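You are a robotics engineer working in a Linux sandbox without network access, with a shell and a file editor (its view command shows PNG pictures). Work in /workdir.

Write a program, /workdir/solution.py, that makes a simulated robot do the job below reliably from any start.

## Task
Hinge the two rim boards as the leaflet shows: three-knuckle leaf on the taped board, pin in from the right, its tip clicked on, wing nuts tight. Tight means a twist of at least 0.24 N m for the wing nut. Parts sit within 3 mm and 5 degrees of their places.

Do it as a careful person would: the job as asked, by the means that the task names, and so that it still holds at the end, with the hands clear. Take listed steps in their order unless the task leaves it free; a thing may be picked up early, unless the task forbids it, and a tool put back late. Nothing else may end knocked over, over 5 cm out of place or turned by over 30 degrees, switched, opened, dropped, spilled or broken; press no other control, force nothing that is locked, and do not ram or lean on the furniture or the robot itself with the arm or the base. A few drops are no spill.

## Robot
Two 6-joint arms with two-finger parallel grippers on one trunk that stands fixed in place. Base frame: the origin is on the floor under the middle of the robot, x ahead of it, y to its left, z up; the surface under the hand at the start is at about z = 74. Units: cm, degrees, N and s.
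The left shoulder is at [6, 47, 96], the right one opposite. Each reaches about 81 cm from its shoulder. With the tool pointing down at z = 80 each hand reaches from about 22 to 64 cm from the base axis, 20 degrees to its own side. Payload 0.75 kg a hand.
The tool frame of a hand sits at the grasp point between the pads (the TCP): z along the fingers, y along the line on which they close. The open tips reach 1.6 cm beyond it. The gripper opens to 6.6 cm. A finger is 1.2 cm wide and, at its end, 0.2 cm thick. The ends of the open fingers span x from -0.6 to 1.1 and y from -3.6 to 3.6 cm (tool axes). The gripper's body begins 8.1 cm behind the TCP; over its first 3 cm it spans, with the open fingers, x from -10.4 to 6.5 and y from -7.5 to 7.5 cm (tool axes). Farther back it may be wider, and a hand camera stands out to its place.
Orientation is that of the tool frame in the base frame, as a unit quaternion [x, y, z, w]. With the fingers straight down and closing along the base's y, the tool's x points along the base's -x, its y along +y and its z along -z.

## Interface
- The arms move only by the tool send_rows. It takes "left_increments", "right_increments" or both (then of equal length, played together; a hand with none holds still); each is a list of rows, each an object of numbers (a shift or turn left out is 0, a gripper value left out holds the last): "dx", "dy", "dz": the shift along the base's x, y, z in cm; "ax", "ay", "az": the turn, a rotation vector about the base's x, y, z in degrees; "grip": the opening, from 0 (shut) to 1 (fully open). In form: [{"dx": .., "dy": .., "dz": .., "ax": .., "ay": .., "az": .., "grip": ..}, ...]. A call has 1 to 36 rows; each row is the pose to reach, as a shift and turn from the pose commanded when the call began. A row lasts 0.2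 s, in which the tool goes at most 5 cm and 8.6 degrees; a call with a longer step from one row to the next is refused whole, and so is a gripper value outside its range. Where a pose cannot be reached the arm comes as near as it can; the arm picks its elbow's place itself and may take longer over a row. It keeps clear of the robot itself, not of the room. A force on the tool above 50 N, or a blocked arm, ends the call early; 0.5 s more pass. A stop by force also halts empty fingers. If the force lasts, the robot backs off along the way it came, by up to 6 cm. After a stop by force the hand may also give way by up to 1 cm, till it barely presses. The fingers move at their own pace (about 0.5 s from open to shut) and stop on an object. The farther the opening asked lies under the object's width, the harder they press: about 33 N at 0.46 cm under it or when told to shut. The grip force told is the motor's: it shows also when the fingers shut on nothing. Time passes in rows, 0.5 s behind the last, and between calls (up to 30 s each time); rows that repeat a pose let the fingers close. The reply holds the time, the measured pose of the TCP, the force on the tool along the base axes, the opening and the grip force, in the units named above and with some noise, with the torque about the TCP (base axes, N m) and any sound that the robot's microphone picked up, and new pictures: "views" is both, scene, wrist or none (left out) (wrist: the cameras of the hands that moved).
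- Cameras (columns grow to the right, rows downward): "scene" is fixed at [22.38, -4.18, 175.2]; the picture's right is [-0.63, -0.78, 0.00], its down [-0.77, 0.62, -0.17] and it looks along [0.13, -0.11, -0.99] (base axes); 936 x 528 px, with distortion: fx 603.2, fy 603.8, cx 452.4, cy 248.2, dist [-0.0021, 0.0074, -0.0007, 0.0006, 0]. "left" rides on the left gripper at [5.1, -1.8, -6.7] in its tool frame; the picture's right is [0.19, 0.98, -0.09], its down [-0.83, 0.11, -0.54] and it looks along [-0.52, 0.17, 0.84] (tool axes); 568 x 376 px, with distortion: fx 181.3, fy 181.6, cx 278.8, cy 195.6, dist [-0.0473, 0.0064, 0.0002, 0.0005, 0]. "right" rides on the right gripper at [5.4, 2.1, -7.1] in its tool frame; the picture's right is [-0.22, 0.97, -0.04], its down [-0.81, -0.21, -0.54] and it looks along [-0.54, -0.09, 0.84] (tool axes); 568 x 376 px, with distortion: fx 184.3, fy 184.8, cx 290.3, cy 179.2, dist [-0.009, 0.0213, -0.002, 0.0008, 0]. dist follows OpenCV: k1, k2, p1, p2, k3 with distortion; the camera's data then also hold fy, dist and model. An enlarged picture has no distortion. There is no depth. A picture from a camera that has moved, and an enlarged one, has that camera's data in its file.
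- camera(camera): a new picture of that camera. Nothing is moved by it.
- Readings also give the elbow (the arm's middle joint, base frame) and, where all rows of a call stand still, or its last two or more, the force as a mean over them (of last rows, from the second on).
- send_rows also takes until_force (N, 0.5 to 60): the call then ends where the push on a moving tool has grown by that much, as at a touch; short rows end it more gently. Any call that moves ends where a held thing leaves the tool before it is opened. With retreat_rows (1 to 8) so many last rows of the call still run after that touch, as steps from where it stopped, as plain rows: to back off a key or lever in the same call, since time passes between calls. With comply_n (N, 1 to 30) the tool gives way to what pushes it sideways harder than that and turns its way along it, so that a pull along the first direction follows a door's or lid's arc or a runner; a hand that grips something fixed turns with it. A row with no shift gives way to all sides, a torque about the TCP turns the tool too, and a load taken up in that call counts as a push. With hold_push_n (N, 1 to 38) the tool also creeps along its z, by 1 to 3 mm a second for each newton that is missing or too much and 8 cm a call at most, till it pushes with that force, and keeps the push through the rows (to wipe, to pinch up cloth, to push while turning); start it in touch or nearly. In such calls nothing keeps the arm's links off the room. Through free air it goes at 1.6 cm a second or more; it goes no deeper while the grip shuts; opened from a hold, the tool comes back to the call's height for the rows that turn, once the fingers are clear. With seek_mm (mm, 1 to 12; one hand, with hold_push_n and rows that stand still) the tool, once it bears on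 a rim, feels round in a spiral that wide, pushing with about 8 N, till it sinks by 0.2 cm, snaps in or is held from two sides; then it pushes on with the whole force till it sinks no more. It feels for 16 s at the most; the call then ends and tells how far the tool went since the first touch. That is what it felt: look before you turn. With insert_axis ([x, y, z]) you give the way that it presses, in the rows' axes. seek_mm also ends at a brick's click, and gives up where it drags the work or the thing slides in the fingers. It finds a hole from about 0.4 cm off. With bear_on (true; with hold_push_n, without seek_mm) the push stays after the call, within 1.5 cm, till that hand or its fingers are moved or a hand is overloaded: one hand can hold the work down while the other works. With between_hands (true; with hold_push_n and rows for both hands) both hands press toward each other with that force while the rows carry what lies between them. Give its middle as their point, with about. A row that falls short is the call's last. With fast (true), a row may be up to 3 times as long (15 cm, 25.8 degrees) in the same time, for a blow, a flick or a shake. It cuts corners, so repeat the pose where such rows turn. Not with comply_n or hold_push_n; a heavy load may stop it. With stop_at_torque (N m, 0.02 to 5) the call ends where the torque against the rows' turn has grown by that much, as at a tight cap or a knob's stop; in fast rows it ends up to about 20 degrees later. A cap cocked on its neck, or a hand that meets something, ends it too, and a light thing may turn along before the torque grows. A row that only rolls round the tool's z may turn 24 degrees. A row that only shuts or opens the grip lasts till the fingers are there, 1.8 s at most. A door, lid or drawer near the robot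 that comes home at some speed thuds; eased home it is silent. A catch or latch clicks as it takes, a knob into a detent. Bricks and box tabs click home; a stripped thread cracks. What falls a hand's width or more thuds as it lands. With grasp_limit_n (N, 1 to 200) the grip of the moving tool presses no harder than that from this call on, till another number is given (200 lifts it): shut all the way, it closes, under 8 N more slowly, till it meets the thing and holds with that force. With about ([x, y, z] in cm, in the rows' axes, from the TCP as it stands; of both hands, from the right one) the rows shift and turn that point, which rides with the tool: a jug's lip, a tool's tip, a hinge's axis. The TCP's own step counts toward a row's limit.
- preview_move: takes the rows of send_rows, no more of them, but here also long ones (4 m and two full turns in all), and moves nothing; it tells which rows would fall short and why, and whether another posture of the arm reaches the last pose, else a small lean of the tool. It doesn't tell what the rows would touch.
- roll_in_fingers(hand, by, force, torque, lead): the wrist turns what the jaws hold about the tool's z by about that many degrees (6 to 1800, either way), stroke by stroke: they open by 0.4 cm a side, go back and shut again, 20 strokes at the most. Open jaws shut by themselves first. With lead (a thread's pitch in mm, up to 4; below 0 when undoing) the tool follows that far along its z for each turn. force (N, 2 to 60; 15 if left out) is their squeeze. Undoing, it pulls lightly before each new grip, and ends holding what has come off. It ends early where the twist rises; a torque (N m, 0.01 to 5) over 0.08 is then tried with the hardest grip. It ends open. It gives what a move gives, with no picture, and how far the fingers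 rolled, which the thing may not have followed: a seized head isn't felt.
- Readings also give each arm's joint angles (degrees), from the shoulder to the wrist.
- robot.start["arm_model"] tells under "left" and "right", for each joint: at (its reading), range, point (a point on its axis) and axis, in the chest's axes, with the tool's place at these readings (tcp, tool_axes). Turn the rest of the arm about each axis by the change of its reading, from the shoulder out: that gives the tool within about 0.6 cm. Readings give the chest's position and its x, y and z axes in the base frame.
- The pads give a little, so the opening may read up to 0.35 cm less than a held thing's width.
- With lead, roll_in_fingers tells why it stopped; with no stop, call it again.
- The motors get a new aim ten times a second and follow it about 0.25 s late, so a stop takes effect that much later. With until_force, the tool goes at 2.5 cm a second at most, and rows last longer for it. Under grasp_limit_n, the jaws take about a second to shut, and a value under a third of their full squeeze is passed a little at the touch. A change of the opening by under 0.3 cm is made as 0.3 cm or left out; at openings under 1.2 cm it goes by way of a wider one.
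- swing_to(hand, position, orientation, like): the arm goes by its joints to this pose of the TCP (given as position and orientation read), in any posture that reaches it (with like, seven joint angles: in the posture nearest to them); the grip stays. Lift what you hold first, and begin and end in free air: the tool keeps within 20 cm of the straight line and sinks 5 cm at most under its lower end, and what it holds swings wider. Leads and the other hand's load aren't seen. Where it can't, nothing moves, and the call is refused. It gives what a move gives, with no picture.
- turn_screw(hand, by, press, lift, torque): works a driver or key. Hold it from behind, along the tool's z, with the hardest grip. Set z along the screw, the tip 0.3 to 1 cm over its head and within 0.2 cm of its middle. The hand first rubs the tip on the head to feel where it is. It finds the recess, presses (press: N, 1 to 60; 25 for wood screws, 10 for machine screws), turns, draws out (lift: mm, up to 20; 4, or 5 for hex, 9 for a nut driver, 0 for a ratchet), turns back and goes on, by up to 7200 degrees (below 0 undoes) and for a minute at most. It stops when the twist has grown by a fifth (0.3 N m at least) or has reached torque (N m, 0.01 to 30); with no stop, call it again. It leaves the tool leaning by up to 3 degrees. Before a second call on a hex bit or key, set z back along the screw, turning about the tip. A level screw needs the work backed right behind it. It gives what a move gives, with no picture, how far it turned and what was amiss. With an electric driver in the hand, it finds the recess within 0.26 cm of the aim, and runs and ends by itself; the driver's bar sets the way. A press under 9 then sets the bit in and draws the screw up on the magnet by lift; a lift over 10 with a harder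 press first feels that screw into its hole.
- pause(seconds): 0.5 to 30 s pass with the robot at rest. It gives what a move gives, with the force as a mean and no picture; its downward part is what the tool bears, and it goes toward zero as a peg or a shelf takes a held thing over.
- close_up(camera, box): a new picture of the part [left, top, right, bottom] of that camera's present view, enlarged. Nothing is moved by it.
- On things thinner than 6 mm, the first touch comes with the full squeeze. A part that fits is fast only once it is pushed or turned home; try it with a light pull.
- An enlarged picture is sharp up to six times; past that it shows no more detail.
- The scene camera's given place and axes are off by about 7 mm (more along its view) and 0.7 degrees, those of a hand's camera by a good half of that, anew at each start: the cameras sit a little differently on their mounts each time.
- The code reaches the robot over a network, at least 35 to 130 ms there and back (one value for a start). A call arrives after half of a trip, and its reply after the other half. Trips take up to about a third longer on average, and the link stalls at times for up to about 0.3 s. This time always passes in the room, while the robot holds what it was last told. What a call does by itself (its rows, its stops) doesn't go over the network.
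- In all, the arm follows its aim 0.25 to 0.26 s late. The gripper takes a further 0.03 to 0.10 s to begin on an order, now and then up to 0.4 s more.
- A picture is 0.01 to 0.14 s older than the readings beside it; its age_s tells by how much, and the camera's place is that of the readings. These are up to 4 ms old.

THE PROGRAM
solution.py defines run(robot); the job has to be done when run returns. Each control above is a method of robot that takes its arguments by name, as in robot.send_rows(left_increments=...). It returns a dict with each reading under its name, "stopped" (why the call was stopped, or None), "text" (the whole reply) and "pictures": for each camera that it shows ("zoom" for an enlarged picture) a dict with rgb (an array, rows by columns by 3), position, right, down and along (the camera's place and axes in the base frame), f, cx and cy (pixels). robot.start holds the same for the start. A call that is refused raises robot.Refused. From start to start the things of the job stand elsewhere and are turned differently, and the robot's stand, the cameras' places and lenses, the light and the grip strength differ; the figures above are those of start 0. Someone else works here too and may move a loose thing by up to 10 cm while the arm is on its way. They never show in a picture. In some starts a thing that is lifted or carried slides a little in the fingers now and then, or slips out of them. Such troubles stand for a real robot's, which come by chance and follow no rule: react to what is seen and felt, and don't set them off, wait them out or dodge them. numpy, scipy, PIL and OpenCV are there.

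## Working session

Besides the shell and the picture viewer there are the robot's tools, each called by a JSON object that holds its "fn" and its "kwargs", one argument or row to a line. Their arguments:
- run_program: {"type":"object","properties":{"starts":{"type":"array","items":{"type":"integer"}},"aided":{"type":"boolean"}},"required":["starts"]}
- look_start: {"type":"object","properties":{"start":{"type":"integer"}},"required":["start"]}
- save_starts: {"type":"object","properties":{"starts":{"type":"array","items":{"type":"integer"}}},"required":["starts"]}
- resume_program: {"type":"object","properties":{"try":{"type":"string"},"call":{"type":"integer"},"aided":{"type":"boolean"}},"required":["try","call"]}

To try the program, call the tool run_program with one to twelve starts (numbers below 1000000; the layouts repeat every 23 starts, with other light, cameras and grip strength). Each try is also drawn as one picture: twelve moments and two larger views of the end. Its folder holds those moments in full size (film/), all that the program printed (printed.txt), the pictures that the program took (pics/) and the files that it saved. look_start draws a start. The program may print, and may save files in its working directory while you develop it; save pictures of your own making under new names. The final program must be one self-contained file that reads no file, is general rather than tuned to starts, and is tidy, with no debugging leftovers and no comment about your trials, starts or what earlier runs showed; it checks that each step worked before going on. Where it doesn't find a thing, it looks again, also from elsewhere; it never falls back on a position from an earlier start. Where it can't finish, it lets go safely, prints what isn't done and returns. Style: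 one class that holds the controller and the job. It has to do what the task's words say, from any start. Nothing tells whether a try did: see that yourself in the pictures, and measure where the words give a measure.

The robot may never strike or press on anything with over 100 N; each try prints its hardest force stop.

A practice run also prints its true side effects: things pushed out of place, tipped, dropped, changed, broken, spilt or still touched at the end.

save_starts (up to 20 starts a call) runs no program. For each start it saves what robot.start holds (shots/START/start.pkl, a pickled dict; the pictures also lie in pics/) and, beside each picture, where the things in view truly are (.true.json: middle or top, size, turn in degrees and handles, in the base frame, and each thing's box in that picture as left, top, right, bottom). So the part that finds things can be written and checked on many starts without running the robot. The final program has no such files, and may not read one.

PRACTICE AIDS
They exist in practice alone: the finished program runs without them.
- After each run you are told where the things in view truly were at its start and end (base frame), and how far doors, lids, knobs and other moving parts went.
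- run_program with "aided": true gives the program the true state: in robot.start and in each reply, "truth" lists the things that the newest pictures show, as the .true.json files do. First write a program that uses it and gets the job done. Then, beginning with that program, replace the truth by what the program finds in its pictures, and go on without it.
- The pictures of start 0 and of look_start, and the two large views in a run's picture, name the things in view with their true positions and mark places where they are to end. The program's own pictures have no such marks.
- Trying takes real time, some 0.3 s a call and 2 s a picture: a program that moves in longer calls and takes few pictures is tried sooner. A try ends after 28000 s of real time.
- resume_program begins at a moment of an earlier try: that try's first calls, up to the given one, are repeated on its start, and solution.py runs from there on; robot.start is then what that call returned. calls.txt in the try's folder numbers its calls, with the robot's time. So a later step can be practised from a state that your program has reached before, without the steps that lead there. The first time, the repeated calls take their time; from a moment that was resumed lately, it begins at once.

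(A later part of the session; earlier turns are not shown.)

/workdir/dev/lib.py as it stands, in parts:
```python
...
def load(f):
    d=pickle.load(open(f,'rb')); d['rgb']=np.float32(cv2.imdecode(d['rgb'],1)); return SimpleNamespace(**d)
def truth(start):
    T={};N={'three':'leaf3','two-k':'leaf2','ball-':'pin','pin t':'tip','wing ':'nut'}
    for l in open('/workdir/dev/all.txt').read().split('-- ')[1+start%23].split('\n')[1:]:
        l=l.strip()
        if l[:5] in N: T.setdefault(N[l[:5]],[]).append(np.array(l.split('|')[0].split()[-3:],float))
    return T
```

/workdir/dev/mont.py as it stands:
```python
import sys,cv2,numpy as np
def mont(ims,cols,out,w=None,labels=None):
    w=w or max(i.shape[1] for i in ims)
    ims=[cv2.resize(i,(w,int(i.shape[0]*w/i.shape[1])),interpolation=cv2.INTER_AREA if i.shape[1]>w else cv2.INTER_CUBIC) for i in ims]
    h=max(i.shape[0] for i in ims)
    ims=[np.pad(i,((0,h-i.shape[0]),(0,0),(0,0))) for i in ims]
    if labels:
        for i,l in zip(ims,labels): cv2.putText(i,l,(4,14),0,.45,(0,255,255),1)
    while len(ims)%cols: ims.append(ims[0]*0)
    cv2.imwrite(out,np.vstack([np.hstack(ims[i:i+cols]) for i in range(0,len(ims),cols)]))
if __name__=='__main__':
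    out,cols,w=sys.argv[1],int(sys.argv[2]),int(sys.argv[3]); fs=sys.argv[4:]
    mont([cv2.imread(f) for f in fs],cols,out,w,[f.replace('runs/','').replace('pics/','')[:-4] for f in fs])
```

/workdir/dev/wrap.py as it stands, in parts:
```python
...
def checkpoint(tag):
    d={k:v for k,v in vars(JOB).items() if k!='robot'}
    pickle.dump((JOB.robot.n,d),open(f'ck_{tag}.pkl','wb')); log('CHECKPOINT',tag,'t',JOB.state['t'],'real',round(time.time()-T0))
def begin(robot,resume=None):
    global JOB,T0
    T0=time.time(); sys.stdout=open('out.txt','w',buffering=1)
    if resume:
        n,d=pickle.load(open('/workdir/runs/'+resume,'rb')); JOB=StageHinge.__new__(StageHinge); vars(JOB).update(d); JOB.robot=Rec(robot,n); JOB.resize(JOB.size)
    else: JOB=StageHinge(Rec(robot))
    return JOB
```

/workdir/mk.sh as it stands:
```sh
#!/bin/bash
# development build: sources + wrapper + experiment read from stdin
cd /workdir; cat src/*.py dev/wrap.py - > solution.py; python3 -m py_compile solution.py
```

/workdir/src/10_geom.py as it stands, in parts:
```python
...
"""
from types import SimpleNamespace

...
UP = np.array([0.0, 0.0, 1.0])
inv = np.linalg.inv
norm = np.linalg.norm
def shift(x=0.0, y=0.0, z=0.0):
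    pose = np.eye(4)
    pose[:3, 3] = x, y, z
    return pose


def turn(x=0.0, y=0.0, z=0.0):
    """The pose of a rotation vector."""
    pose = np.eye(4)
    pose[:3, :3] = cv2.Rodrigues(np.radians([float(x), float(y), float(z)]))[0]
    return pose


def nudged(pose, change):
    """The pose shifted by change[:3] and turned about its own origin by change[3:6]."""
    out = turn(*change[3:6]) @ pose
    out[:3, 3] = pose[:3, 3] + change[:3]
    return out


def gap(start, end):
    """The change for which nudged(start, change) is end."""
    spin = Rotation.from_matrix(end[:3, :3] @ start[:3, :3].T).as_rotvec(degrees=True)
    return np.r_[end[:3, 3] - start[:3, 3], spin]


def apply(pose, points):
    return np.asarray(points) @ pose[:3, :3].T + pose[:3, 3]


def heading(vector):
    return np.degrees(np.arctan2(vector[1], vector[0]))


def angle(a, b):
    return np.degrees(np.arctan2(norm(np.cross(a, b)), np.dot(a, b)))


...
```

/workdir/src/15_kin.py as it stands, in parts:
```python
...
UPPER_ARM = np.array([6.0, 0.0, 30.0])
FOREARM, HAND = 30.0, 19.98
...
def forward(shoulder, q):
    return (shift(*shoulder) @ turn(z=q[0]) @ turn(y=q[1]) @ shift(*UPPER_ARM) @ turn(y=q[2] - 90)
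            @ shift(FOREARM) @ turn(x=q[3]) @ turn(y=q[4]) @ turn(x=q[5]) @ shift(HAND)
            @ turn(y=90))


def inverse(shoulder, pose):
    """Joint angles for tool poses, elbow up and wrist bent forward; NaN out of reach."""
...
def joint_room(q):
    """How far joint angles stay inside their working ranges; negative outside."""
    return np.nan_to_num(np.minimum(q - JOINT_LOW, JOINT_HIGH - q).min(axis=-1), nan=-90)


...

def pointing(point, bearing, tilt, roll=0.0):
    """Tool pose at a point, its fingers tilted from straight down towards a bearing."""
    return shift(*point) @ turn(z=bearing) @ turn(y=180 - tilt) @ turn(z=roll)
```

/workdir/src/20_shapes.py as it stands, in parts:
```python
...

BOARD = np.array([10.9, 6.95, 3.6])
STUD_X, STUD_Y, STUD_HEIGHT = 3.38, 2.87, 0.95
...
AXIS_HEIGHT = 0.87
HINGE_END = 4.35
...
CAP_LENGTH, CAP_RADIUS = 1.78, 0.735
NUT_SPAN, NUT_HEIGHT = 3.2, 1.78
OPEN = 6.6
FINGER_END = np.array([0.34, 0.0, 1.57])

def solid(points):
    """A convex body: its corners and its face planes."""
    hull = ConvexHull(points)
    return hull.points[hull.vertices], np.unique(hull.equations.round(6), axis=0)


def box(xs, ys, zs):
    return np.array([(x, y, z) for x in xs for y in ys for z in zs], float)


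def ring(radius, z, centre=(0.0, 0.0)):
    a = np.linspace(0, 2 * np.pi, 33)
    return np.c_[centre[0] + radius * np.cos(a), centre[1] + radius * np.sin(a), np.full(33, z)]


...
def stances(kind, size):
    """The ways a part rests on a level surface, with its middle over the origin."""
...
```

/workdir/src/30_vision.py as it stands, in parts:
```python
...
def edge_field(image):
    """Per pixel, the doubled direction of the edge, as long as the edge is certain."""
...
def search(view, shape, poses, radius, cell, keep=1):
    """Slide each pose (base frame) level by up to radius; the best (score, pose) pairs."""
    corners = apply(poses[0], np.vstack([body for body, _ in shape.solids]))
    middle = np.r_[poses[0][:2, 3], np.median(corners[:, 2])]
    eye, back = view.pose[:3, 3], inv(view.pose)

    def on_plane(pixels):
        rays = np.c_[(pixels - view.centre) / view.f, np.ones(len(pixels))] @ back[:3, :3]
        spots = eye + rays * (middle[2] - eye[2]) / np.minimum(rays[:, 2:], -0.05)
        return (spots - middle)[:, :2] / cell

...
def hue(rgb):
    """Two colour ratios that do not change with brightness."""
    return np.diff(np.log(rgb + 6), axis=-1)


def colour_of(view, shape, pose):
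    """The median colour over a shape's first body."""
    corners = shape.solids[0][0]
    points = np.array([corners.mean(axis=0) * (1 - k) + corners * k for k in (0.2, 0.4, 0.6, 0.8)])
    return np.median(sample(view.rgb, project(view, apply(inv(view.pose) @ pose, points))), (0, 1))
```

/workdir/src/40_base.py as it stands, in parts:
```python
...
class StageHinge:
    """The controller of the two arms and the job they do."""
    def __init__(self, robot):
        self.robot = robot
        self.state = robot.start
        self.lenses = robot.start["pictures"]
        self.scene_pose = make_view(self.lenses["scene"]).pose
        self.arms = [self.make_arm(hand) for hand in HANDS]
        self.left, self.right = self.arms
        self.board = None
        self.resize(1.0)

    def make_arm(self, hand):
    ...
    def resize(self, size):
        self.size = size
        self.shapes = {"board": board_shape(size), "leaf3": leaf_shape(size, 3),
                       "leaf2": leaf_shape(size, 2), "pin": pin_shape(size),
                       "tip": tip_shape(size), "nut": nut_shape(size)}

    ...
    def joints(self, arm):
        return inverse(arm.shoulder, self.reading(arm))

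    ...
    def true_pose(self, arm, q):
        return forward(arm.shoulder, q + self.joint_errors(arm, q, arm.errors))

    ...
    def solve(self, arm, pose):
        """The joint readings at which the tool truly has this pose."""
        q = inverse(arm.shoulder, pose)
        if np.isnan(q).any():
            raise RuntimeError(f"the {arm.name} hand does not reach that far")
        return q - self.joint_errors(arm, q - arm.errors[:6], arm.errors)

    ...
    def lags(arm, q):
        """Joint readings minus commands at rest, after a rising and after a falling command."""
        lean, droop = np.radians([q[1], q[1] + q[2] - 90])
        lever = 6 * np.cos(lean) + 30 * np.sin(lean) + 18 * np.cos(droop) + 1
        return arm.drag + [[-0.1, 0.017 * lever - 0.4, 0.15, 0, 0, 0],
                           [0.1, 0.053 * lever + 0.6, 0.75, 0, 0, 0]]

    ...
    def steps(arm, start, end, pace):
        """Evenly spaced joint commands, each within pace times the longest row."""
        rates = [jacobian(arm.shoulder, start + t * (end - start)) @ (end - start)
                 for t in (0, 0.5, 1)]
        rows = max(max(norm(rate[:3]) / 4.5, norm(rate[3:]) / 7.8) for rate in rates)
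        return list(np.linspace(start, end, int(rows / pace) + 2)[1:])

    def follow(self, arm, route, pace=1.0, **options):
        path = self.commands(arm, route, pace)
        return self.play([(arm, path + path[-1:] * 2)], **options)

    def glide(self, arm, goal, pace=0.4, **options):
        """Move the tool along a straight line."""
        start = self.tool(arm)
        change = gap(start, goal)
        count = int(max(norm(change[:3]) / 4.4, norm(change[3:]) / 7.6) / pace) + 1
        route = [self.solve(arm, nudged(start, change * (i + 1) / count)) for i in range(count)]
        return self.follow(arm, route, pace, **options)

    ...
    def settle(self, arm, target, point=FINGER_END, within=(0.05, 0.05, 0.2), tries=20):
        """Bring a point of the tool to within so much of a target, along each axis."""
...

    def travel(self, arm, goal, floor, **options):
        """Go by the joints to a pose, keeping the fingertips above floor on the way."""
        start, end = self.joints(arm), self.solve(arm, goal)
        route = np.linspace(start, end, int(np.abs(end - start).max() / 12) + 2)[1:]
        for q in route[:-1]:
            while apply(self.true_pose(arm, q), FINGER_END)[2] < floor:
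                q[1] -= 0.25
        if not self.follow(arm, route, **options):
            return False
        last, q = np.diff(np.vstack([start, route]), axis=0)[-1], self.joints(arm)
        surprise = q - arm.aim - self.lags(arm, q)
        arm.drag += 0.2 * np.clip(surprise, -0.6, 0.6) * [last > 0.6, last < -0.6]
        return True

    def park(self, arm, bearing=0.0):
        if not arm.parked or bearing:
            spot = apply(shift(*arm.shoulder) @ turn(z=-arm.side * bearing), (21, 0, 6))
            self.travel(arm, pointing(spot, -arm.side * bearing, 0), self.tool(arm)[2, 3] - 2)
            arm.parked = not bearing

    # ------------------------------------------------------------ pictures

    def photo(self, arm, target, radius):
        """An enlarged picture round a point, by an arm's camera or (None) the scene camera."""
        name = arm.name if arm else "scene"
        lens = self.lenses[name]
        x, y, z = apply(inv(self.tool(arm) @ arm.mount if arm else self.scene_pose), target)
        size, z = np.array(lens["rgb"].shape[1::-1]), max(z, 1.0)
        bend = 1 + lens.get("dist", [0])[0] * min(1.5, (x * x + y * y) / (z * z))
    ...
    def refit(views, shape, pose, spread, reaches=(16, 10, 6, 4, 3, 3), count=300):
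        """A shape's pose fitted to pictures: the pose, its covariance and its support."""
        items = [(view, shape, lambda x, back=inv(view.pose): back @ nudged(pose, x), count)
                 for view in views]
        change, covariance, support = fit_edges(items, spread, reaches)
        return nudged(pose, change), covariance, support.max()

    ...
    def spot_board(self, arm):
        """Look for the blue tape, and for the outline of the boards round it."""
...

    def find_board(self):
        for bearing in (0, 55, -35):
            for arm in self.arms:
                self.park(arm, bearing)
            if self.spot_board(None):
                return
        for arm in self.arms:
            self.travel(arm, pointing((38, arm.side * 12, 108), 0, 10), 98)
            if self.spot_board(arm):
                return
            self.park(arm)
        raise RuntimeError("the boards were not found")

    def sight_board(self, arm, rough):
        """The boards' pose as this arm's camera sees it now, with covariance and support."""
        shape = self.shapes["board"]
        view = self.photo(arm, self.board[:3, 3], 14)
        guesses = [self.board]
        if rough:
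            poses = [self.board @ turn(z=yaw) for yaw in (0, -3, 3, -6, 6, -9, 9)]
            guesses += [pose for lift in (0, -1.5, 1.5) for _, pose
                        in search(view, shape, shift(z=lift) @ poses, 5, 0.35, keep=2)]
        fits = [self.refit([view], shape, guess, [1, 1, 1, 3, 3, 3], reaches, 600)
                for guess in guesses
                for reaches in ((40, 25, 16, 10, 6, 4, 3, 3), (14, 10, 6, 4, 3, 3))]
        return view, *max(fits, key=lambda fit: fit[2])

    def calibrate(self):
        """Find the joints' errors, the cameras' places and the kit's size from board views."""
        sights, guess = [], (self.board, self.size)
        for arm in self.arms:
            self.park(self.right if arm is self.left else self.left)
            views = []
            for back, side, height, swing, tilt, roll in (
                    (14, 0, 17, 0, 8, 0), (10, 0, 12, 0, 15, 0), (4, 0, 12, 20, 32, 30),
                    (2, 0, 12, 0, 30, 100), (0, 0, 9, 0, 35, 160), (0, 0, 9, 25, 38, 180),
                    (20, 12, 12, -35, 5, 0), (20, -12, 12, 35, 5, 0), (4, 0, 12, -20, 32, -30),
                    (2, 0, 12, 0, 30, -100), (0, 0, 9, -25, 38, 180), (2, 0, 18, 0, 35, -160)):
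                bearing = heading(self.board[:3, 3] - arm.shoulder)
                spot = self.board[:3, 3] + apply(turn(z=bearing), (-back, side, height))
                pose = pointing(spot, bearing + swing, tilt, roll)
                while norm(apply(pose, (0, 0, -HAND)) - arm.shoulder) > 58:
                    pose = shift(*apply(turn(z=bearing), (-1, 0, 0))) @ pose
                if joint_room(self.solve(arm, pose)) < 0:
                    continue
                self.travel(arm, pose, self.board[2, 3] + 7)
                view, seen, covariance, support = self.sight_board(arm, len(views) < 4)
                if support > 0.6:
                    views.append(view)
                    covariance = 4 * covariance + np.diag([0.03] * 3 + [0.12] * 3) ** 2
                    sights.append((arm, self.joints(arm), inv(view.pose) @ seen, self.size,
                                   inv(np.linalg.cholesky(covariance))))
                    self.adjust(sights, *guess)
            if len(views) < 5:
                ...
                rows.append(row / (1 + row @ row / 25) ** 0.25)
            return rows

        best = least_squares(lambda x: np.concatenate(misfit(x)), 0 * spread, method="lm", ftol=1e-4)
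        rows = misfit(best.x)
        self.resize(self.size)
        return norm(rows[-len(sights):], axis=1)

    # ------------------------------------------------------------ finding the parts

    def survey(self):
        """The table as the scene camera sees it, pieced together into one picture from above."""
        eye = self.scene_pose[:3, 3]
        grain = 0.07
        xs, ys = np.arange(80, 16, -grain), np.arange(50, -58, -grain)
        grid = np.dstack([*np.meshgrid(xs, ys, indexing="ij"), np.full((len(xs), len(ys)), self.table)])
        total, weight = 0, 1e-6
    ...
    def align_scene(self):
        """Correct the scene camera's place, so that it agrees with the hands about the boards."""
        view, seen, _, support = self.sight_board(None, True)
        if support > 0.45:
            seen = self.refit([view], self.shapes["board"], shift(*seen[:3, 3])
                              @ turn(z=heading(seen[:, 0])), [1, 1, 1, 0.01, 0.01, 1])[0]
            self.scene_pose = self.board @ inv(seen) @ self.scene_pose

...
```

View /workdir/dev/a.jpg

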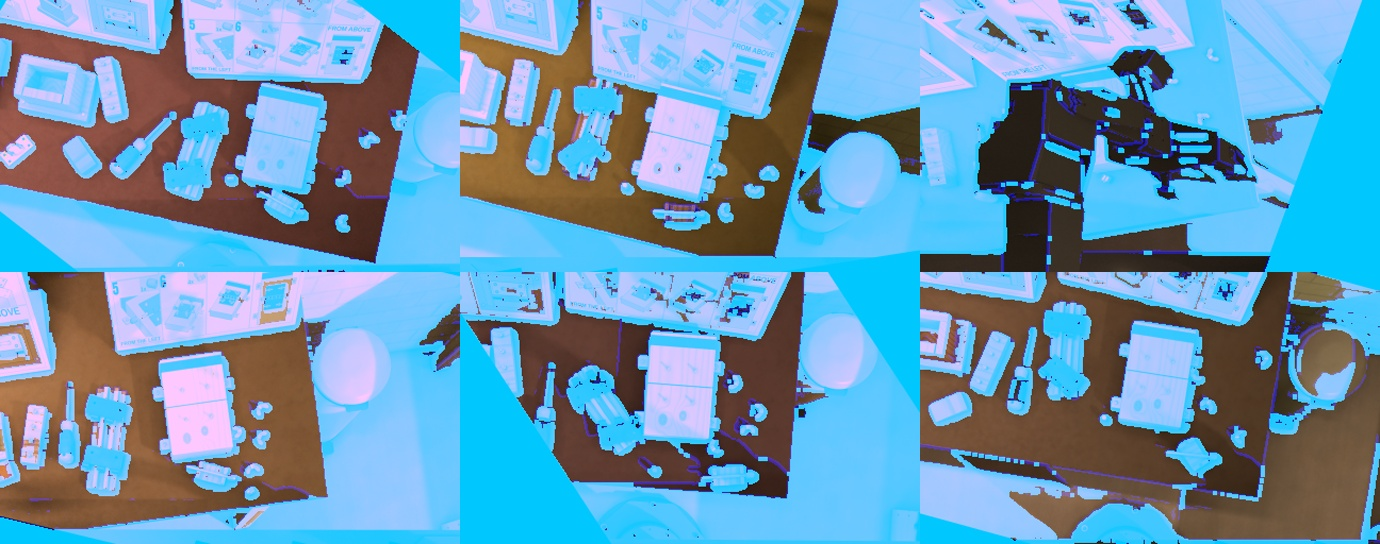

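```bash
cd /workdir && cat >> src/20_shapes.py <<'E'


def corners_of(shape):
    return np.vstack([corners for corners, _ in shape.solids])


def grips_for(kind, size):
    """Ways to hold a part: the tool's poses in the part's frame, the widths, and costs."""
    rows = []

    def add(centre, frame, width, leans, bites, cost=0.0):
        for lean, flip, (aside, depth) in product(leans, (0, 180), bites):
            pose = (shift(*size * np.array(centre)) @ frame @ turn(y=180 + lean) @ turn(z=flip)
                    @ shift(*(aside, 0, depth) - FINGER_END))
            rows.append((pose, width * size, cost + 0.5 * abs(aside) + 0.5 * (bites[0][1] - depth)))

    if kind == "nut":
        add((0, 0, 1.2), turn(), NUT_SPAN, range(-130, 131, 10),
            [(0, 0.7), (0, 0.4), (0.3, 0.3), (-0.3, 0.3)])
        add((0, 0, 0.55), turn(x=90), 1.15, np.r_[-120:-59:15, 60:121:15], [(0, 0.25)], 1.5)
    elif kind in ("pin", "tip"):
        add((0, 0, -0.95), turn(), 2 * CAP_RADIUS, range(50, 181 if kind == "tip" else 136, 5),
            [(0, 0.45), (0, 0.3)])
    else:
        leans = np.arange(-45, 46, 7.5)
        if kind == "leaf3":
            add((0, 0, AXIS_HEIGHT), turn(), 1.62, leans, [(0, 0.1)])
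        else:
            add((0, 0, AXIS_HEIGHT), turn(), 5.15, leans, [(0, -0.17)])
        for y, cant in product([0] if kind == "leaf3" else [-1.765, 1.765], (0, -15, -30, -42)):
            add((0, y, AXIS_HEIGHT), turn(y=cant) @ turn(z=90), 1.2, range(-30, 31, 15),
                [(0, 0.3)], 1.0)
    poses, widths, costs = map(np.array, zip(*rows))
    return SimpleNamespace(poses=poses, widths=widths, costs=costs)


def hand_points(width):
    """Outermost points of the fingers, for one or many openings, and of the hand's body."""
    finger = np.vstack([box((-0.17, 0.84), (0, 0.2), [1.57]), box((-0.75, 1.15), [0.9], [0]),
                        box((-1.5, 1.55), [1.75], [-2]), box((-2.6, 2.1), [3.1], [-5])])
    finger = finger + np.multiply.outer(width, [[0, 0.5, 0]])
    body = np.vstack([box((-10.4, -6), (-2.5, 2.5), [-8.8]), box((-3, 3), (-7.5, 7.5), [-8.1]),
                      box([6.5], (-3, 3), [-6]), box((-4, 4), (-4, 4), [-18])])
    return np.concatenate([finger, finger * (1, -1, 1)], axis=-2), body
E
python3 - <<'E'
import re
def sub(f,a,b):
    s=open(f).read(); assert a in s,(f,a); open(f,'w').write(s.replace(a,b))
sub('src/10_geom.py','from types import','from itertools import product\nfrom types import')
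sub('src/10_geom.py','''    return np.asarray(points) @ pose[:3, :3].T + pose[:3, 3]
''','''    """Points moved by one pose, or rows of points moved by each of many poses."""
    offset = pose[:3, 3] if pose.ndim == 2 else pose[..., None, :3, 3]
    return np.asarray(points) @ pose[..., :3, :3].swapaxes(-1, -2) + offset
''')
sub('src/20_shapes.py','6.95, 3.6]','6.95, 3.7]')
sub('src/30_vision.py','np.vstack([body for body, _ in shape.solids])','corners_of(shape)')
sub('src/15_kin.py','def pointing(','''def arm_balls(shoulder, q):
    """Centres and radii of balls that enclose an arm."""
    tool = forward(shoulder, q)
    elbow = apply(shift(*shoulder) @ turn(z=q[0]) @ turn(y=q[1]), UPPER_ARM)
    hand = apply(tool, [(0, 0, -HAND), (0, 4, -10), (0, -4, -10), (-7, 0, -11), (3, 0, -8),
                        (0, 0, -3)])
    centres = np.vstack([np.linspace(shoulder, elbow, 6), np.linspace(elbow, hand[0], 6), hand])
    return centres, np.r_[[6.0] * 13, 4.5, 4.5, 4.5, 4.0, 4.0]


def pointing(''')
f='src/40_base.py'; s=open(f).read()
s=s[:s.index('    # ------------------------------------------------------------ finding the parts')].rstrip()+'\n'
a=s.index('    def travel('); b=s.index('    # ------------------------------------------------------------ pictures')
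s=s[:a]+'''    def travel(self, arm, goal, **options):
        """Go by the joints to a pose, lifting the hand and its load over what is in the way."""
        start, end = self.joints(arm), self.solve(arm, goal)
        route = np.array([start] + self.steps(arm, start, end, 0.6 if arm.load else 0.85))
        points = np.vstack(hand_points(self.width(arm)))
        if arm.load:
            points = np.vstack([points, apply(arm.load.hold, corners_of(self.shapes[arm.load.kind]))])
        spots = apply(np.array([self.true_pose(arm, q) for q in route]), points)
        lever = np.radians(norm((spots - arm.shoulder)[..., :2], axis=-1))
        need = ((lookup(self.ceiling, spots) - spots[..., 2]) / lever).max(axis=1).clip(0, 20)
        lift = np.minimum(np.maximum.accumulate(need), np.maximum.accumulate(need[::-1])[::-1])
        route = np.vstack([route - np.outer(lift, np.eye(6)[1]), end])
        if not self.follow(arm, route, **options):
            return False
        last, q = end - route[-3:-1][int(lift[-1] > 0)], self.joints(arm)
        surprise = q - arm.aim - self.lags(arm, q)
        arm.drag += 0.2 * np.clip(surprise, -0.6, 0.6) * [last > 0.5, last < -0.5]
        return True

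    def other(self, arm):
        return self.right if arm is self.left else self.left

    def shaded(self, arm, q, points):
        """Which points an arm in this posture hides from the scene camera."""
        eye = self.scene_pose[:3, 3]
        centres, radii = arm_balls(arm.shoulder, q)
        along = (points - eye) @ (centres - eye).T / norm(points - eye, axis=-1, keepdims=True)
        return ((along > 0) & (norm(centres - eye, axis=1) ** 2 - along ** 2 < radii ** 2)).any(-1)

    def park(self, arm):
        """Fold an arm away, to where it hides the least of the table."""
        if not arm.parked:
            table = box(range(28, 68, 3), range(-36, 36, 3), [75])
            poses = [shift(*arm.shoulder) @ turn(z=-arm.side * bearing) @ pointing((21, 0, z), 0, 0)
                     for z in (2, -5) for bearing in (0, 20, 40, 55)]
            self.travel(arm, min(poses, key=lambda pose: self.shaded(
                arm, inverse(arm.shoulder, pose), table).sum()))
            arm.parked = True

'''+s[b:]
a=s.index('    def find_board('); b=s.index('    def sight_board(')
s=s[:a]+'''    def find_board(self):
        for arm in self.arms:
            self.park(arm)
        if self.spot_board(None):
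            return
        for arm in self.arms:
            self.travel(arm, pointing((38, arm.side * 12, 108), 0, 10))
            if self.spot_board(arm):
                return
            self.park(arm)
        raise RuntimeError("the boards were not found")

'''+s[b:]
s=s.replace('self.travel(arm, pose, self.board[2, 3] + 7)','self.travel(arm, pose)').replace('self.park(self.right if arm is self.left else self.left)','self.park(self.other(arm))')
s=s.replace('''        self.board = None
        self.resize(1.0)
''','''        self.board = self.table = self.table_colour = None
        self.loose, self.fitted, self.ghosts = [], [], []
        self.bare = np.zeros(GRID.shape[:2], bool)
        self.heights = self.ceiling = np.full(GRID.shape[:2], 85.0, np.float32)
        self.resize(1.0)
''')
open(f,'w').write(s)
E
cat >> src/30_vision.py <<'E'


# ---------------------------------------------------------------- maps of the table

CELL = 0.2
GRID = np.dstack(np.meshgrid(np.arange(14, 82, CELL), np.arange(-60, 52, CELL), [0], indexing="ij"))


def cells(points):
    index = np.round((np.asarray(points)[..., :2] - GRID[0, 0, :2]) / CELL).astype(np.int32)
    return np.clip(index, 0, np.array(GRID.shape[:2]) - 1)


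def lookup(chart, points):
    index = cells(points)
    return chart[index[..., 0], index[..., 1]]


def footprint(points):
    mask = np.zeros(GRID.shape[:2], np.uint8)
    return cv2.fillConvexPoly(mask, cv2.convexHull(np.int32(cells(points)[:, ::-1])), 1) > 0


def grown(chart, radius):
    size = 2 * round(radius / CELL) + 1
    disc = cv2.getStructuringElement(cv2.MORPH_ELLIPSE, (size, size))
    return cv2.dilate(np.float32(chart), disc).astype(chart.dtype)
E
cat > src/50_find.py <<'E'

    def align_scene(self):
        """Correct the scene camera's place, so that it agrees with the hands about the boards."""
        for arm in self.arms:
            self.park(arm)
        view, seen, _, support = self.sight_board(None, True)
        if support > 0.45:
            seen = self.refit([view], self.shapes["board"], shift(*seen[:3, 3])
                              @ turn(z=heading(seen[:, 0])), [1, 1, 1, 0.01, 0.01, 1])[0]
            self.scene_pose = self.board @ inv(seen) @ self.scene_pose
        self.table = self.board[2, 3] - BOARD[2] * self.size

    # ------------------------------------------------------------ finding the parts

    def middle(self, kind, pose):
        corners = corners_of(self.shapes[kind])
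        return apply(pose, (corners.min(axis=0) + corners.max(axis=0)) / 2)

    def like_table(self, rgb):
        light = np.log((rgb.sum(axis=-1) + 10) / (self.table_colour.sum() + 10))
        alike = norm(hue(rgb) - hue(self.table_colour), axis=-1) < 0.16 + 0.12 * np.abs(light)
        return alike & (light < 0.55) & (light > -0.9)

    def map_table(self, views, hidden_cells):
        """Mark the cells in which pictures by one camera show the bare table."""
        grid = GRID + UP * self.table
        x, y, _ = np.moveaxis(apply(inv(self.board), grid), 2, 0)
        around = (x > -19) & (x < 9) & (np.abs(y) < 20) & ((np.abs(y) > 9) | (x < -12))
        tops = [(image, covered & ~hidden_cells)
                for image, covered in (from_above(view, grid, CELL) for view in views)]
        colours = np.vstack([image[covered & around] for image, covered in tops])
        if len(colours):
            self.table_colour = np.median(colours, axis=0)
            for image, covered in tops:
                self.bare |= covered & self.like_table(image) & (norm(edge_field(image), axis=2) < 0.3)

    def likeness(self, view, kind, pose):
        """How well the colours on and round an outline suit the part, from -1 to 1."""
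        shape = self.shapes[kind]
        yellow = -hue(colour_of(view, shape, pose)).sum()
        if kind not in ("pin", "tip"):
            return np.clip((0.9 - yellow) / 0.4, -1, 1)
        middle = apply(pose, (0, 0, -0.9))
        alone = lookup(self.bare, ring(2.3, 0) + middle).mean()
        return np.clip(min((yellow - 0.9) / 0.4, 2 * alone - (0.7 if kind == "tip" else 0)), -1, 1)

    def candidates(self, view, kind, spot, radius, keep):
        """Places near a spot where a part may lie, by its outline and its colours."""
        step, cell, lifts = {"nut": (12, 0.12, [0]), "tip": (15, 0.12, [0]),
                             "pin": (4, 0.2, [0.7])}.get(kind, (6, 0.22, [1.8, 0]))
        found = []
        for lift, stance in product(lifts, stances(kind, self.size)):
            poses = [shift(*spot[:2], self.table + lift) @ turn(z=yaw) @ stance
                     for yaw in range(0, 360, step)]
            for score, pose in search(view, self.shapes[kind], poses, radius, cell, keep):
                x, y, _ = apply(inv(self.board), self.middle(kind, pose))
                if x > -30 and (x < 13 or x < 20 and abs(y) > 12):
                    score += 0.15 * self.likeness(view, kind, pose)
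                    found.append(SimpleNamespace(kind=kind, pose=pose, score=score))
        return sorted(found, key=lambda part: -part.score)

    def survey(self, close):
        """List the loose parts anew, by the scene camera or, from close by, the hands' cameras."""
        for arm in self.arms:
            self.park(arm)
        shots = [(self.photo(None, spot, 18), spot)
                 for spot in box((36, 60), (-40, -16, 8, 32), [self.table])]
        shade = [self.shaded(arm, self.joints(arm), GRID + UP * self.table) for arm in self.arms]
        self.bare &= shade[0] | shade[1]
        self.map_table([view for view, _ in shots], shade[0] | shade[1])
        for arm in self.arms if close else ():
            views = []
            for x, y in ((-17, 2), (-15, 21), (2, 14), (3, 28)):
                spot = np.r_[apply(self.board, (x, arm.side * y, 0))[:2], self.table]
                if self.look_at(arm, spot, 17):
                    views.append(self.photo(arm, spot, 16))
                    shots.append((views[-1], spot))
            self.map_table(views, False)
            self.park(arm)
        self.loose = []
        for kind, count, least in KIT:
            count -= sum(part.kind == kind for part in self.fitted)
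            found = [part for view, spot in shots if count
                     for part in self.candidates(view, kind, spot, 13, 10)]
            for part in sorted(found, key=lambda part: -part.score):
                if count and part.score > least and not self.explained(part):
                    self.loose.append(part)
                    count -= 1
        self.chart()

    def explained(self, part):
        """Whether a candidate is where another part lies, or where a close look found none."""
        middle = self.middle(part.kind, part.pose)
        for other in self.loose + self.fitted:
            if lookup(grown(footprint(apply(other.pose, corners_of(self.shapes[other.kind]))), 0.4),
                      middle):
                return True
        return any(kind == part.kind and norm(spot - middle) < 1 for kind, spot in self.ghosts)

    def chart(self, without=None):
        """Heights that the fingers must clear, and the wider ones for the hand and for travel."""
        clutter = ~self.bare
        heights = np.full(clutter.shape, self.table, np.float32)
        things = self.loose + self.fitted + [SimpleNamespace(kind="board", pose=self.board)]
        for thing in things:
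            shape = self.shapes[thing.kind]
            clutter &= ~grown(footprint(apply(thing.pose, corners_of(shape))), 1.4)
            for corners, _ in shape.solids if thing is not without else ():
                corners = apply(thing.pose, corners)
                heights = np.maximum(heights, footprint(corners) * np.float32(corners[:, 2].max()))
        clutter = grown(~grown(~clutter, 0.6), 0.6)
        behind = apply(inv(self.board), GRID)[..., 0] - 11
        self.heights = np.maximum(heights, np.float32(self.table + 2.0 * clutter))
        tall = np.float32(self.table + clutter * np.clip(3.2 + 2 * behind, 3.2, 16))
        self.ceiling = grown(np.maximum(heights, tall), 1.6) + 0.9

    def find(self, kind):
        for attempt in range(4):
            known = [part for part in self.loose if part.kind == kind]
            if known:
                return known[0]
            if attempt == 2:
                self.ghosts = []
            if attempt < 3:
                self.survey(close=attempt > 0)
        raise RuntimeError(f"no loose {NAMES[kind]} was found")

    def look_at(self, arm, spot, distance, away=None):
        """Point an open hand at a spot from a distance, so that its camera sees it well."""
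        bearing = heading(spot - arm.shoulder)
        poses = np.array([pointing(spot, bearing + swing, tilt, roll) @ shift(-x, 0, -distance)
                          for swing in (0, -25, 25) for tilt in range(0, 51, 10)
                          for roll in range(-150, 181, 30) for x in (0, -0.3 * distance)])
        rays = apply(poses, [arm.mount[:3, 3]])[:, 0] - spot
        costs = self.pose_costs(arm, poses, OPEN, UP) + 3 * norm(rays[:, :2], axis=1) / rays[:, 2]
        if np.isinf(costs.min()):
            return False
        self.park(self.other(arm))
        return self.travel(arm, poses[costs.argmin()], grip=OPEN)

    def sight(self, arm, part, radius):
        """Measure where a loose part lies, looking up to radius from where it was."""
        shape, middle = self.shapes[part.kind], self.middle(part.kind, part.pose)
        extent = norm(np.ptp(corners_of(shape), axis=0)) / 2
        view = self.photo(arm, middle, extent + radius + 0.5)
        lift = np.array([0, 0, part.pose[2, 3]])
        guesses = [part.pose] + [pose for _, pose in search(view, shape, [
            nudged(part.pose, np.r_[0, 0, 0, 0, 0, yaw]) for yaw in (0, -4, 4)], radius, 0.1)]
        guesses += [other.pose for other in self.candidates(view, part.kind, middle, radius, 2)[:3]]
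        fits = [self.refit([view], shape, guess, [0.3, 0.3, 0.3, 3, 3, 8]) for guess in guesses]
        pose, _, support = max(fits, key=lambda fit: fit[2])
        log('sight', part.kind, [round(float(f[2]), 2) for f in fits], gap(part.pose, pose), 'h', pose[2, 3] - self.table, pose[2, :3]); show(view, [(shape, pose)], part.kind)  # DEV
        if support > 0.5:
            part.pose = pose
        return support > 0.5
E
cat > src/60_plan.py <<'E'

    # ------------------------------------------------------------ planning

    def pose_costs(self, arm, poses, widths, away):
        """How awkward tool poses are, if the hand comes from away; infinite if impossible."""
        costs = np.full(poses.shape[:-2], np.inf)
        live = poses[..., 2, 2] < -0.62
        poses, widths = poses[live], np.broadcast_to(widths, live.shape)[live]
        q, q_away = (inverse(arm.shoulder, shift(*offset) @ poses) - arm.errors[:6]
                     for offset in ((0, 0, 0), away))
        room = np.minimum(joint_room(q), joint_room(q_away))
        reached = (room > 0) & (np.abs(q - q_away).max(axis=1) < 70)
        live[live] = reached
        poses = poses[reached]
        fingers, body = (apply(poses, points) for points in hand_points(widths[reached]))
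        touch = (fingers[..., 2] - lookup(self.heights, fingers)).min(axis=1)
        clear = (body[..., 2] - lookup(self.ceiling, body)).min(axis=1)
        costs[live] = np.where((touch > -0.06) & (clear > 0), 8 / (room[reached] + 3)
                               + 0.5 / (np.abs(clear) + 0.5) + 2 * (1 + poses[:, 2, 2]), np.inf)
        return costs

    def grip_costs(self, kind, places, away, margin):
        """For each place of a part, arm and grip: the least cost, and which spin has it."""
        grips = grips_for(kind, self.size)
        poses = places[:, None, None] @ spins(kind)[:, None] @ grips.poses
        widths = np.minimum(grips.widths + margin, OPEN)
        costs = np.stack([self.pose_costs(arm, poses, widths, away) for arm in self.arms], axis=1)
        return costs.min(axis=2) + grips.costs / 2, costs.argmin(axis=2)

    def stops(self, part):
        """Free places where a part can be put down to be taken anew."""
        x, y, _ = np.moveaxis(apply(inv(self.board), GRID), 2, 0)
        free = (self.heights < self.table + 0.1) & (x > -21) & (x < 8) & (y > -23) & (y < 26)
        room = cv2.distanceTransform(np.uint8(free), cv2.DIST_L2, 5) * CELL
        spots = []
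        for wish in ((34, 0), (36, -14), (36, 14), (30, -24), (44, -20), (40, 0), (42, 20)):
            merit = np.minimum(room, 6) - 0.25 * norm(GRID[..., :2] - wish, axis=2) - 99 * (room < 2.6)
            for spot in spots:
                merit -= 99 * (norm(GRID[..., :2] - spot[:2], axis=2) < 4)
            if merit.max() > -50:
                spots.append(GRID.reshape(-1, 3)[merit.argmax()] + UP * self.table)
        if part.kind.startswith("leaf"):
            spots.append(apply(part.pose, (2.2 * self.size, 0, 0)))
        places = np.array([shift(*spot) @ turn(z=yaw) @ stance for spot in spots
                           for stance in stances(part.kind, self.size)[:1 + (part.kind == "nut")]
                           for yaw in range(0, 360, 15)]).reshape(-1, 4, 4)
        corners = corners_of(self.shapes[part.kind])
        hull = box(*np.linspace(corners.min(axis=0), corners.max(axis=0), 7).T)
        points = apply(places, hull)
        under = lookup(grown(self.heights, 0.6), points).max(axis=1)
        return places[under < np.maximum(points[..., 2].min(axis=1), self.table) + 0.5]

    def plan(self, part, seats, away):
        """The first move of the cheapest way to a seat: arm, grip, width, and stop if any."""
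        self.chart(without=part)
        kind, grips = part.kind, grips_for(part.kind, self.size)
        (here,), (spin,) = self.grip_costs(kind, part.pose[None], 3 * UP, 0.7)
        final = self.grip_costs(kind, seats, away, 0.4)[0].min(axis=0)
        total, drops = (here + final)[None], [None]
        if total.min() > REGRIP:
            stops = self.stops(part)
            retake = self.grip_costs(kind, stops, 3 * UP, 1.4)[0]
            rocks = (0, -10, 10, -20, 20) if kind in ("nut", "tip") else (0,)
            drops = np.array([stops @ turn(y=rock) for rock in rocks])
            lowest = apply(drops, corners_of(self.shapes[kind]))[..., 2].min(axis=-1)
            drops[..., 2, 3] += lowest[0] - lowest
            leave = np.array([self.grip_costs(kind, places, 3 * UP, 1.4)[0] + REGRIP + (rock / 20) ** 2
                              for places, rock in zip(drops, rocks)])
            rest = final
            for _ in range(3):
                onward = leave + (retake + rest).min(axis=(1, 2))[:, None, None]
                rest = np.minimum(final, onward.min(axis=(0, 1), initial=np.inf))
            total = np.concatenate([total, here + onward.reshape(-1, *here.shape)])
            drops = [None, *drops.reshape(-1, 4, 4)]
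        stop, hand, grip = np.unravel_index(total.argmin(), total.shape)
        return SimpleNamespace(cost=total.min(), arm=self.arms[hand], stop=drops[stop],
                               grip=spins(kind)[spin[hand, grip]] @ grips.poses[grip],
                               width=grips.widths[grip])
E
python3 - <<'E'
def sub(f,a,b):
    s=open(f).read(); assert a in s,(f,a); open(f,'w').write(s.replace(a,b))
sub('/workdir/src/20_shapes.py','''

def solid(points):''','''NAMES = {"leaf3": "three-knuckle leaf", "leaf2": "two-knuckle leaf", "pin": "pin",
         "tip": "pin tip", "nut": "wing nut"}
# Each kind of part, how many there are, and the least score at which one counts as seen.
KIT = (("leaf3", 1, 0.45), ("leaf2", 1, 0.45), ("pin", 1, 0.6), ("nut", 4, 0.55), ("tip", 1, 0.65))
REGRIP = 4.0


def solid(points):''')
sub('/workdir/src/20_shapes.py','''def corners_of(''','''def spins(kind):
    """Turns of a part that leave it looking the same."""
    return np.array([turn(z=z) for z in range(0, 360, 12 if kind in ("pin", "tip") else 360)])


def corners_of(''')
E
cat >> dev/lib.py <<'E'
def job(run,tag='cal'):
    n,d=pickle.load(open(f'/workdir/runs/{run}/ck_{tag}.pkl','rb')); j=StageHinge.__new__(StageHinge); vars(j).update(d); j.resize(j.size); return j
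def log(*a): print(*a)
def show(*a): pass
E
cat > dev/t7.py <<'E'
from lib import *
for r in (0,1,8,11,12):
    j=job(f'020_start{r}'); j.table=j.board[2,3]-3.7*j.size; j.loose,j.fitted,j.ghosts=[],[],[]; j.bare=np.zeros(GRID.shape[:2],bool)
    V=[load(f) for f in sorted(glob.glob(f'../runs/020_start{r}/v/*.pkl'))[-8:]]; j.photo=lambda *a:V.pop(0)
    t=time.time(); j.survey(False); print(r,'survey',round(time.time()-t,1)); s=j.size
    for p in j.loose:
        B=j.board; away=3*UP; t=time.time()
        if p.kind=='leaf3': seats=[B@shift(z=.2)]
        if p.kind=='leaf2': seats=[B@shift(z=.6)@turn(z=180)]
        if p.kind=='pin': seats=[B@shift(0,-HINGE_END*s,AXIS_HEIGHT*s)@turn(x=-90)]; away=UP-11*B[:3,1]
        if p.kind=='tip': seats=[B@shift(0,HINGE_END*s,AXIS_HEIGHT*s)@turn(x=90)]; away=UP+3*B[:3,1]
        if p.kind=='nut': seats=[B@shift(STUD_X*s,STUD_Y*s,STUD_HEIGHT*s)@turn(z=y) for y in range(0,360,15)]
        m=j.plan(p,np.array(seats),away); T=p.pose@m.grip
        print(' ',p.kind,round(float(p.score),2),'err',round(min(norm(j.middle(p.kind,p.pose)[:2]-x[:2]) for x in truth(r)[p.kind]),1),'cost',round(m.cost,1),m.arm.name,'w',round(m.width,1),'tilt',round(angle(T[:3,2],-UP)),None if m.stop is None else (m.stop[:2,3].round(),round(angle(m.stop[:3,2],UP))),round(time.time()-t,1))
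E
cd dev; python3 t7.py
```

```text
Traceback (most recent call last):
  File "/workdir/dev/t7.py", line 1, in <module>
    from lib import *
  File "/workdir/dev/lib.py", line 2, in <module>
    for _f in sorted(glob.glob('/workdir/src/*.py')): exec(compile(open(_f).read(),_f,'exec'))
                                                           ~~~~~~~^^^^^^^^^^^^^^^^^^^^^^^^^^^
  File "/workdir/src/50_find.py", line 2
    def align_scene(self):
IndentationError: unexpected indent
```

```bash
cd /workdir/dev; sed -i "2s#.*#open('/tmp/all.py','w').write(''.join(open(_f).read() for _f in sorted(glob.glob('/workdir/src/*.py')))); exec(compile(open('/tmp/all.py').read(),'/tmp/all.py','exec'))#" lib.py; python3 t7.py
```

```text
0 survey 14.9
  leaf3 0.66 err 0.5 cost 6.5 left w 1.6 tilt 7 (array([34.,  8.]), 0) 0.2
  leaf2 0.64 err 0.7 cost 7.0 right w 5.1 tilt 30 (array([ 45., -31.]), 0) 0.2
  pin 0.85 err 0.2 cost 0.6 right w 1.5 tilt 2 None 0.0
  nut 0.79 err 0.6 cost 10.5 right w 1.1 tilt 30 (array([ 46., -28.]), 93) 0.7
  nut 0.76 err 0.5 cost 7.5 right w 3.2 tilt 3 (array([ 46., -28.]), 93) 0.7
  nut 0.76 err 0.3 cost 7.6 right w 3.2 tilt 3 (array([ 43., -28.]), 93) 0.7
  nut 0.62 err 0.2 cost 7.8 right w 3.2 tilt 7 (array([ 46., -29.]), 93) 0.7
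  tip 0.96 err 0.3 cost 1.0 right w 1.5 tilt 16 None 0.0
1 survey 15.0
  leaf3 0.63 err 0.9 cost 1.3 left w 1.7 tilt 23 None 0.0
  leaf2 0.59 err 0.9 cost 6.4 left w 5.3 tilt 7 (array([33., 19.]), 0) 0.2
  pin 0.84 err 0.2 cost 0.8 right w 1.5 tilt 8 None 0.0
  nut 0.76 err 0.1 cost 7.6 right w 3.3 tilt 3 (array([ 42., -17.]), 93) 0.7
  nut 0.75 err 0.2 cost 9.1 right w 1.2 tilt 3 (array([ 38., -12.]), 93) 0.7
  nut 0.75 err 0.1 cost 7.6 right w 3.3 tilt 3 (array([ 34., -12.]), 93) 0.7
  nut 0.72 err 0.1 cost 3.0 right w 3.3 tilt 43 None 0.0
  tip 0.98 err 0.1 cost 2.6 left w 1.5 tilt 40 None 0.0
8 survey 14.7
  leaf3 0.66 err 0.8 cost 1.4 left w 1.6 tilt 7 None 0.0
  leaf2 0.64 err 0.8 cost 1.2 left w 5.1 tilt 15 None 0.0
  pin 0.85 err 0.3 cost 1.1 right w 1.5 tilt 8 None 0.0
  nut 0.82 err 0.5 cost 8.7 right w 3.2 tilt 13 (array([ 32., -17.]), 93) 0.7
  nut 0.78 err 0.4 cost 3.8 right w 3.2 tilt 43 None 0.0
  nut 0.77 err 0.4 cost 8.4 right w 3.2 tilt 3 (array([ 39., -16.]), 93) 0.7
  tip 0.94 err 0.3 cost 1.3 left w 1.5 tilt 15 None 0.0
11 survey 14.8
  leaf3 0.6 err 0.4 cost 8.0 left w 1.7 tilt 0 (array([39., 15.]), 0) 0.2
  leaf2 0.56 err 0.3 cost 2.8 left w 5.5 tilt 38 None 0.0
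  pin 0.82 err 0.4 cost 1.0 right w 1.6 tilt 14 None 0.0
  nut 0.82 err 0.6 cost 8.7 right w 3.4 tilt 17 (array([ 37., -15.]), 93) 0.8
  nut 0.78 err 0.5 cost 3.9 right w 3.4 tilt 43 None 0.0
  nut 0.78 err 0.6 cost 8.3 right w 3.4 tilt 3 (array([ 37., -15.]), 93) 0.7
  nut 0.77 err 0.5 cost 8.2 right w 3.4 tilt 3 (array([ 42., -14.]), 93) 0.7
  tip 1.01 err 0.3 cost 2.8 left w 1.6 tilt 45 None 0.0
12 survey 15.1
  leaf3 0.68 err 0.3 cost 7.5 left w 1.7 tilt 7 (array([38.,  2.]), 0) 0.2
  leaf2 0.63 err 0.8 cost 9.3 left w 5.3 tilt 30 (array([37., -0.]), 0) 0.2
  pin 0.91 err 0.7 cost 1.0 right w 1.5 tilt 3 None 0.0
  nut 0.77 err 0.5 cost 8.0 right w 3.3 tilt 3 (array([ 35., -23.]), 93) 0.7
  nut 0.73 err 0.6 cost 7.9 right w 3.3 tilt 7 (array([ 35., -23.]), 93) 0.7
  nut 0.7 err 0.7 cost 9.1 right w 3.3 tilt 13 (array([ 43., -18.]), 93) 0.7
  nut 0.68 err 0.6 cost 10.4 right w 1.2 tilt 15 (array([ 35., -23.]), 93) 0.7
  tip 1.05 err 0.6 cost 3.9 left w 1.5 tilt 45 None 0.0
```

```bash
cd /workdir && cat > src/70_handle.py <<'E'

    # ------------------------------------------------------------ taking and putting down

    def load_pose(self, arm):
        return self.tool(arm) @ arm.load.hold

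    def rise(self, arm, height=3.0, **options):
        self.glide(arm, shift(z=height) @ self.tool(arm), 0.25, **options)

    def lower(self, arm, goal, point=FINGER_END, within=0.07):
        """Come straight down to a pose, with a stop just above it to correct the aim."""
        self.glide(arm, shift(z=0.7) @ goal, 0.25)
        self.settle(arm, apply(goal, point) + 0.7 * UP, point, (within, within, 0.3), 5)
        self.glide(arm, goal, 0.08)

    def check_load(self, arm):
        """Measure how the load sits in the fingers; False if it is not there."""
        load = arm.load
        shape = self.shapes[load.kind]
        if self.width(arm) < 0.12:
            return False
        extent = norm(np.ptp(corners_of(shape), axis=0)) / 2
        pose = self.load_pose(arm)
        view = self.photo(arm, self.middle(load.kind, pose), extent + 0.3)
        pivot = self.tool(arm) @ shift(*FINGER_END - 0.3 * UP)
        best = (pose, None, 0)
        for slid, turned in product((0, 0.25, -0.25), (0, 7, -7, 15, -15)):
            guess = pivot @ shift(z=slid) @ turn(y=turned) @ inv(pivot) @ pose
            best = max(best, self.refit([view], shape, guess, [0.1] * 3 + [3] * 3,
                                        (24, 16, 10, 6, 4, 4, 4)), key=lambda fit: fit[2])
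            if best[2] > 0.7:
                break
        log('load', load.kind, self.width(arm), best[2], gap(load.hold, inv(self.tool(arm)) @ best[0])); show(view, [(shape, best[0])], 'load')  # DEV
        load.hold = inv(self.tool(arm)) @ best[0]
        return best[2] > 0.4

    def pick(self, move, part):
        arm = move.arm
        opening = min(move.width + 1.0, OPEN)
        self.travel(arm, shift(z=3) @ part.pose @ move.grip, grip=OPEN)
        before = part.pose
        if not self.sight(arm, part, 0.8) or norm(gap(before, part.pose) / ([1] * 3 + [12] * 3)) > 1:
            return False
        goal = part.pose @ move.grip
        self.grip(arm, opening)
        self.lower(arm, goal)
        self.settle(arm, apply(goal, FINGER_END), within=(0.1, 0.1, 0.08), tries=4)
        log('at grip', gap(goal @ shift(*FINGER_END), self.tool(arm) @ shift(*FINGER_END)))  # DEV
        self.grip(arm, 0)
        hold = inv(self.tool(arm)) @ part.pose
        hold[1, 3] -= apply(hold @ move.grip, FINGER_END)[1]
        arm.load = SimpleNamespace(kind=part.kind, hold=hold, width=move.width)
        self.loose.remove(part)
        self.rise(arm)
        if self.check_load(arm):
            return True
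        arm.load = None
        return False

    def let_go(self, arm, margin=1.0):
        """Open the fingers gently; the part as it was held last."""
        part = SimpleNamespace(kind=arm.load.kind, pose=self.load_pose(arm), score=1)
        width, arm.load = self.width(arm), None
        self.grip(arm, width + 0.1)
        self.grip(arm, width + margin)
        return part

    def put_down(self, arm, stop):
        goal = stop @ inv(arm.load.hold)
        self.travel(arm, shift(z=3) @ goal)
        self.lower(arm, shift(z=-0.1) @ goal, within=0.3)
        log('at drop', gap(stop, self.load_pose(arm)))  # DEV
        self.loose.insert(0, self.let_go(arm, 1.3))
        self.rise(arm)
        self.chart()
E
cat >> dev/wrap.py <<'E'
def upgrade(j):
    j.table=j.board[2,3]-3.7*j.size; j.loose,j.fitted,j.ghosts=[],[],[]; j.bare=np.zeros(GRID.shape[:2],bool); j.heights=j.ceiling=np.full(GRID.shape[:2],85.0,np.float32)
E
sed -i 's/        self.loose.remove(part)/        self.loose = [other for other in self.loose if other is not part]/' src/70_handle.py
./mk.sh <<'E'
def run(robot):
    j=begin(robot,'020_start0/ck_cal.pkl'); upgrade(j); j.survey(False); a=j.right; s=j.size
    p=min([p for p in j.loose if p.kind=='nut'],key=lambda p:norm(p.pose[:2,3]-(38,-30.6)))
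    seats=np.array([j.board@shift(-STUD_X*s,-STUD_Y*s,STUD_HEIGHT*s)@turn(z=y) for y in range(0,360,15)])
    for k in range(3):
        j.look_at(a,j.middle('nut',p.pose),8); j.sight(a,p,1.5)
        m=j.plan(p,seats,3*UP); log(m.cost,m.width,angle((p.pose@m.grip)[:3,2],-UP),m.stop is None)
        if not j.pick(m,p): return
        if m.stop is None: break
        j.put_down(a,m.stop); p=j.loose[0]; checkpoint('down')
    checkpoint('held')
E
```

```text
(no output)
```

{"fn": "resume_program", "kwargs": {
  "try": "020_start0",
  "call": 78
}}

```text
start 0: the program ran to its end; ended at 276 s after 52 calls; force stops 0; side effects: none; picture: runs/021_start0/film.png
truly, at the start (base frame, cm): three-knuckle stage hinge leaf middle [39.2, 6.2, 76.5], turned 98.0 degrees; two-knuckle stage hinge leaf middle [49.8, 1.9, 76.5], turned 103.0 degrees; ball-head pin middle [32.1, -16.1, 75.4], turned -29.0 degrees; pin tip middle [38.1, -4.3, 74.7], turned 93.0 degrees; wing nut middle [38.1, -30.6, 74.6], turned 141.0 degrees; wing nut middle [27.6, -30.3, 74.6], turned 11.0 degrees; wing nut middle [46.8, -37.0, 74.6], turned -66.0 degrees; wing nut middle [51.3, -44.2, 74.6], turned -33.0 degrees; pin rest middle [32.0, -16.3, 74.9], turned -119.0 degrees; leaf rest middle [45.0, 3.4, 74.9], turned -110.0 degrees; cross screwdriver middle [47.0, 15.8, 75.4], turned -44.0 degrees; cross-head screw middle [54.7, 22.8, 75.9], turned -79.0 degrees; wedge middle [44.0, 30.8, 74.8], turned -55.0 degrees; cross-head screw middle [58.0, 23.4, 75.9], turned -79.0 degrees; screw block middle [59.7, 23.7, 74.9], turned -79.0 degrees
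truly, at the end (base frame, cm): three-knuckle stage hinge leaf middle [39.2, 6.2, 76.5], turned 98.0 degrees; two-knuckle stage hinge leaf middle [49.8, 1.9, 76.5], turned 103.0 degrees; ball-head pin middle [32.1, -16.1, 75.4], turned -29.0 degrees; pin tip middle [38.1, -4.3, 74.7], turned 93.0 degrees; wing nut middle [45.7, -29.1, 74.5], turned -35.0 degrees; wing nut middle [27.6, -30.3, 74.6], turned 11.0 degrees; wing nut middle [46.8, -37.0, 74.6], turned -66.0 degrees; wing nut middle [51.3, -44.2, 74.6], turned -33.0 degrees; pin rest middle [32.0, -16.3, 74.9], turned -119.0 degrees; leaflet middle [71.3, -15.5, 86.7], turned -93.0 degrees; eye hook middle [45.6, 45.9, 76.1], turned -51.0 degrees; leaf rest middle [45.0, 3.4, 74.9], turned -110.0 degrees; wedge middle [44.0, 30.8, 74.8], turned -55.0 degrees; hanger block middle [63.4, 51.5, 78.2], turned 167.0 degrees; cross-head screw middle [54.7, 22.8, 75.9], turned -79.0 degrees
```

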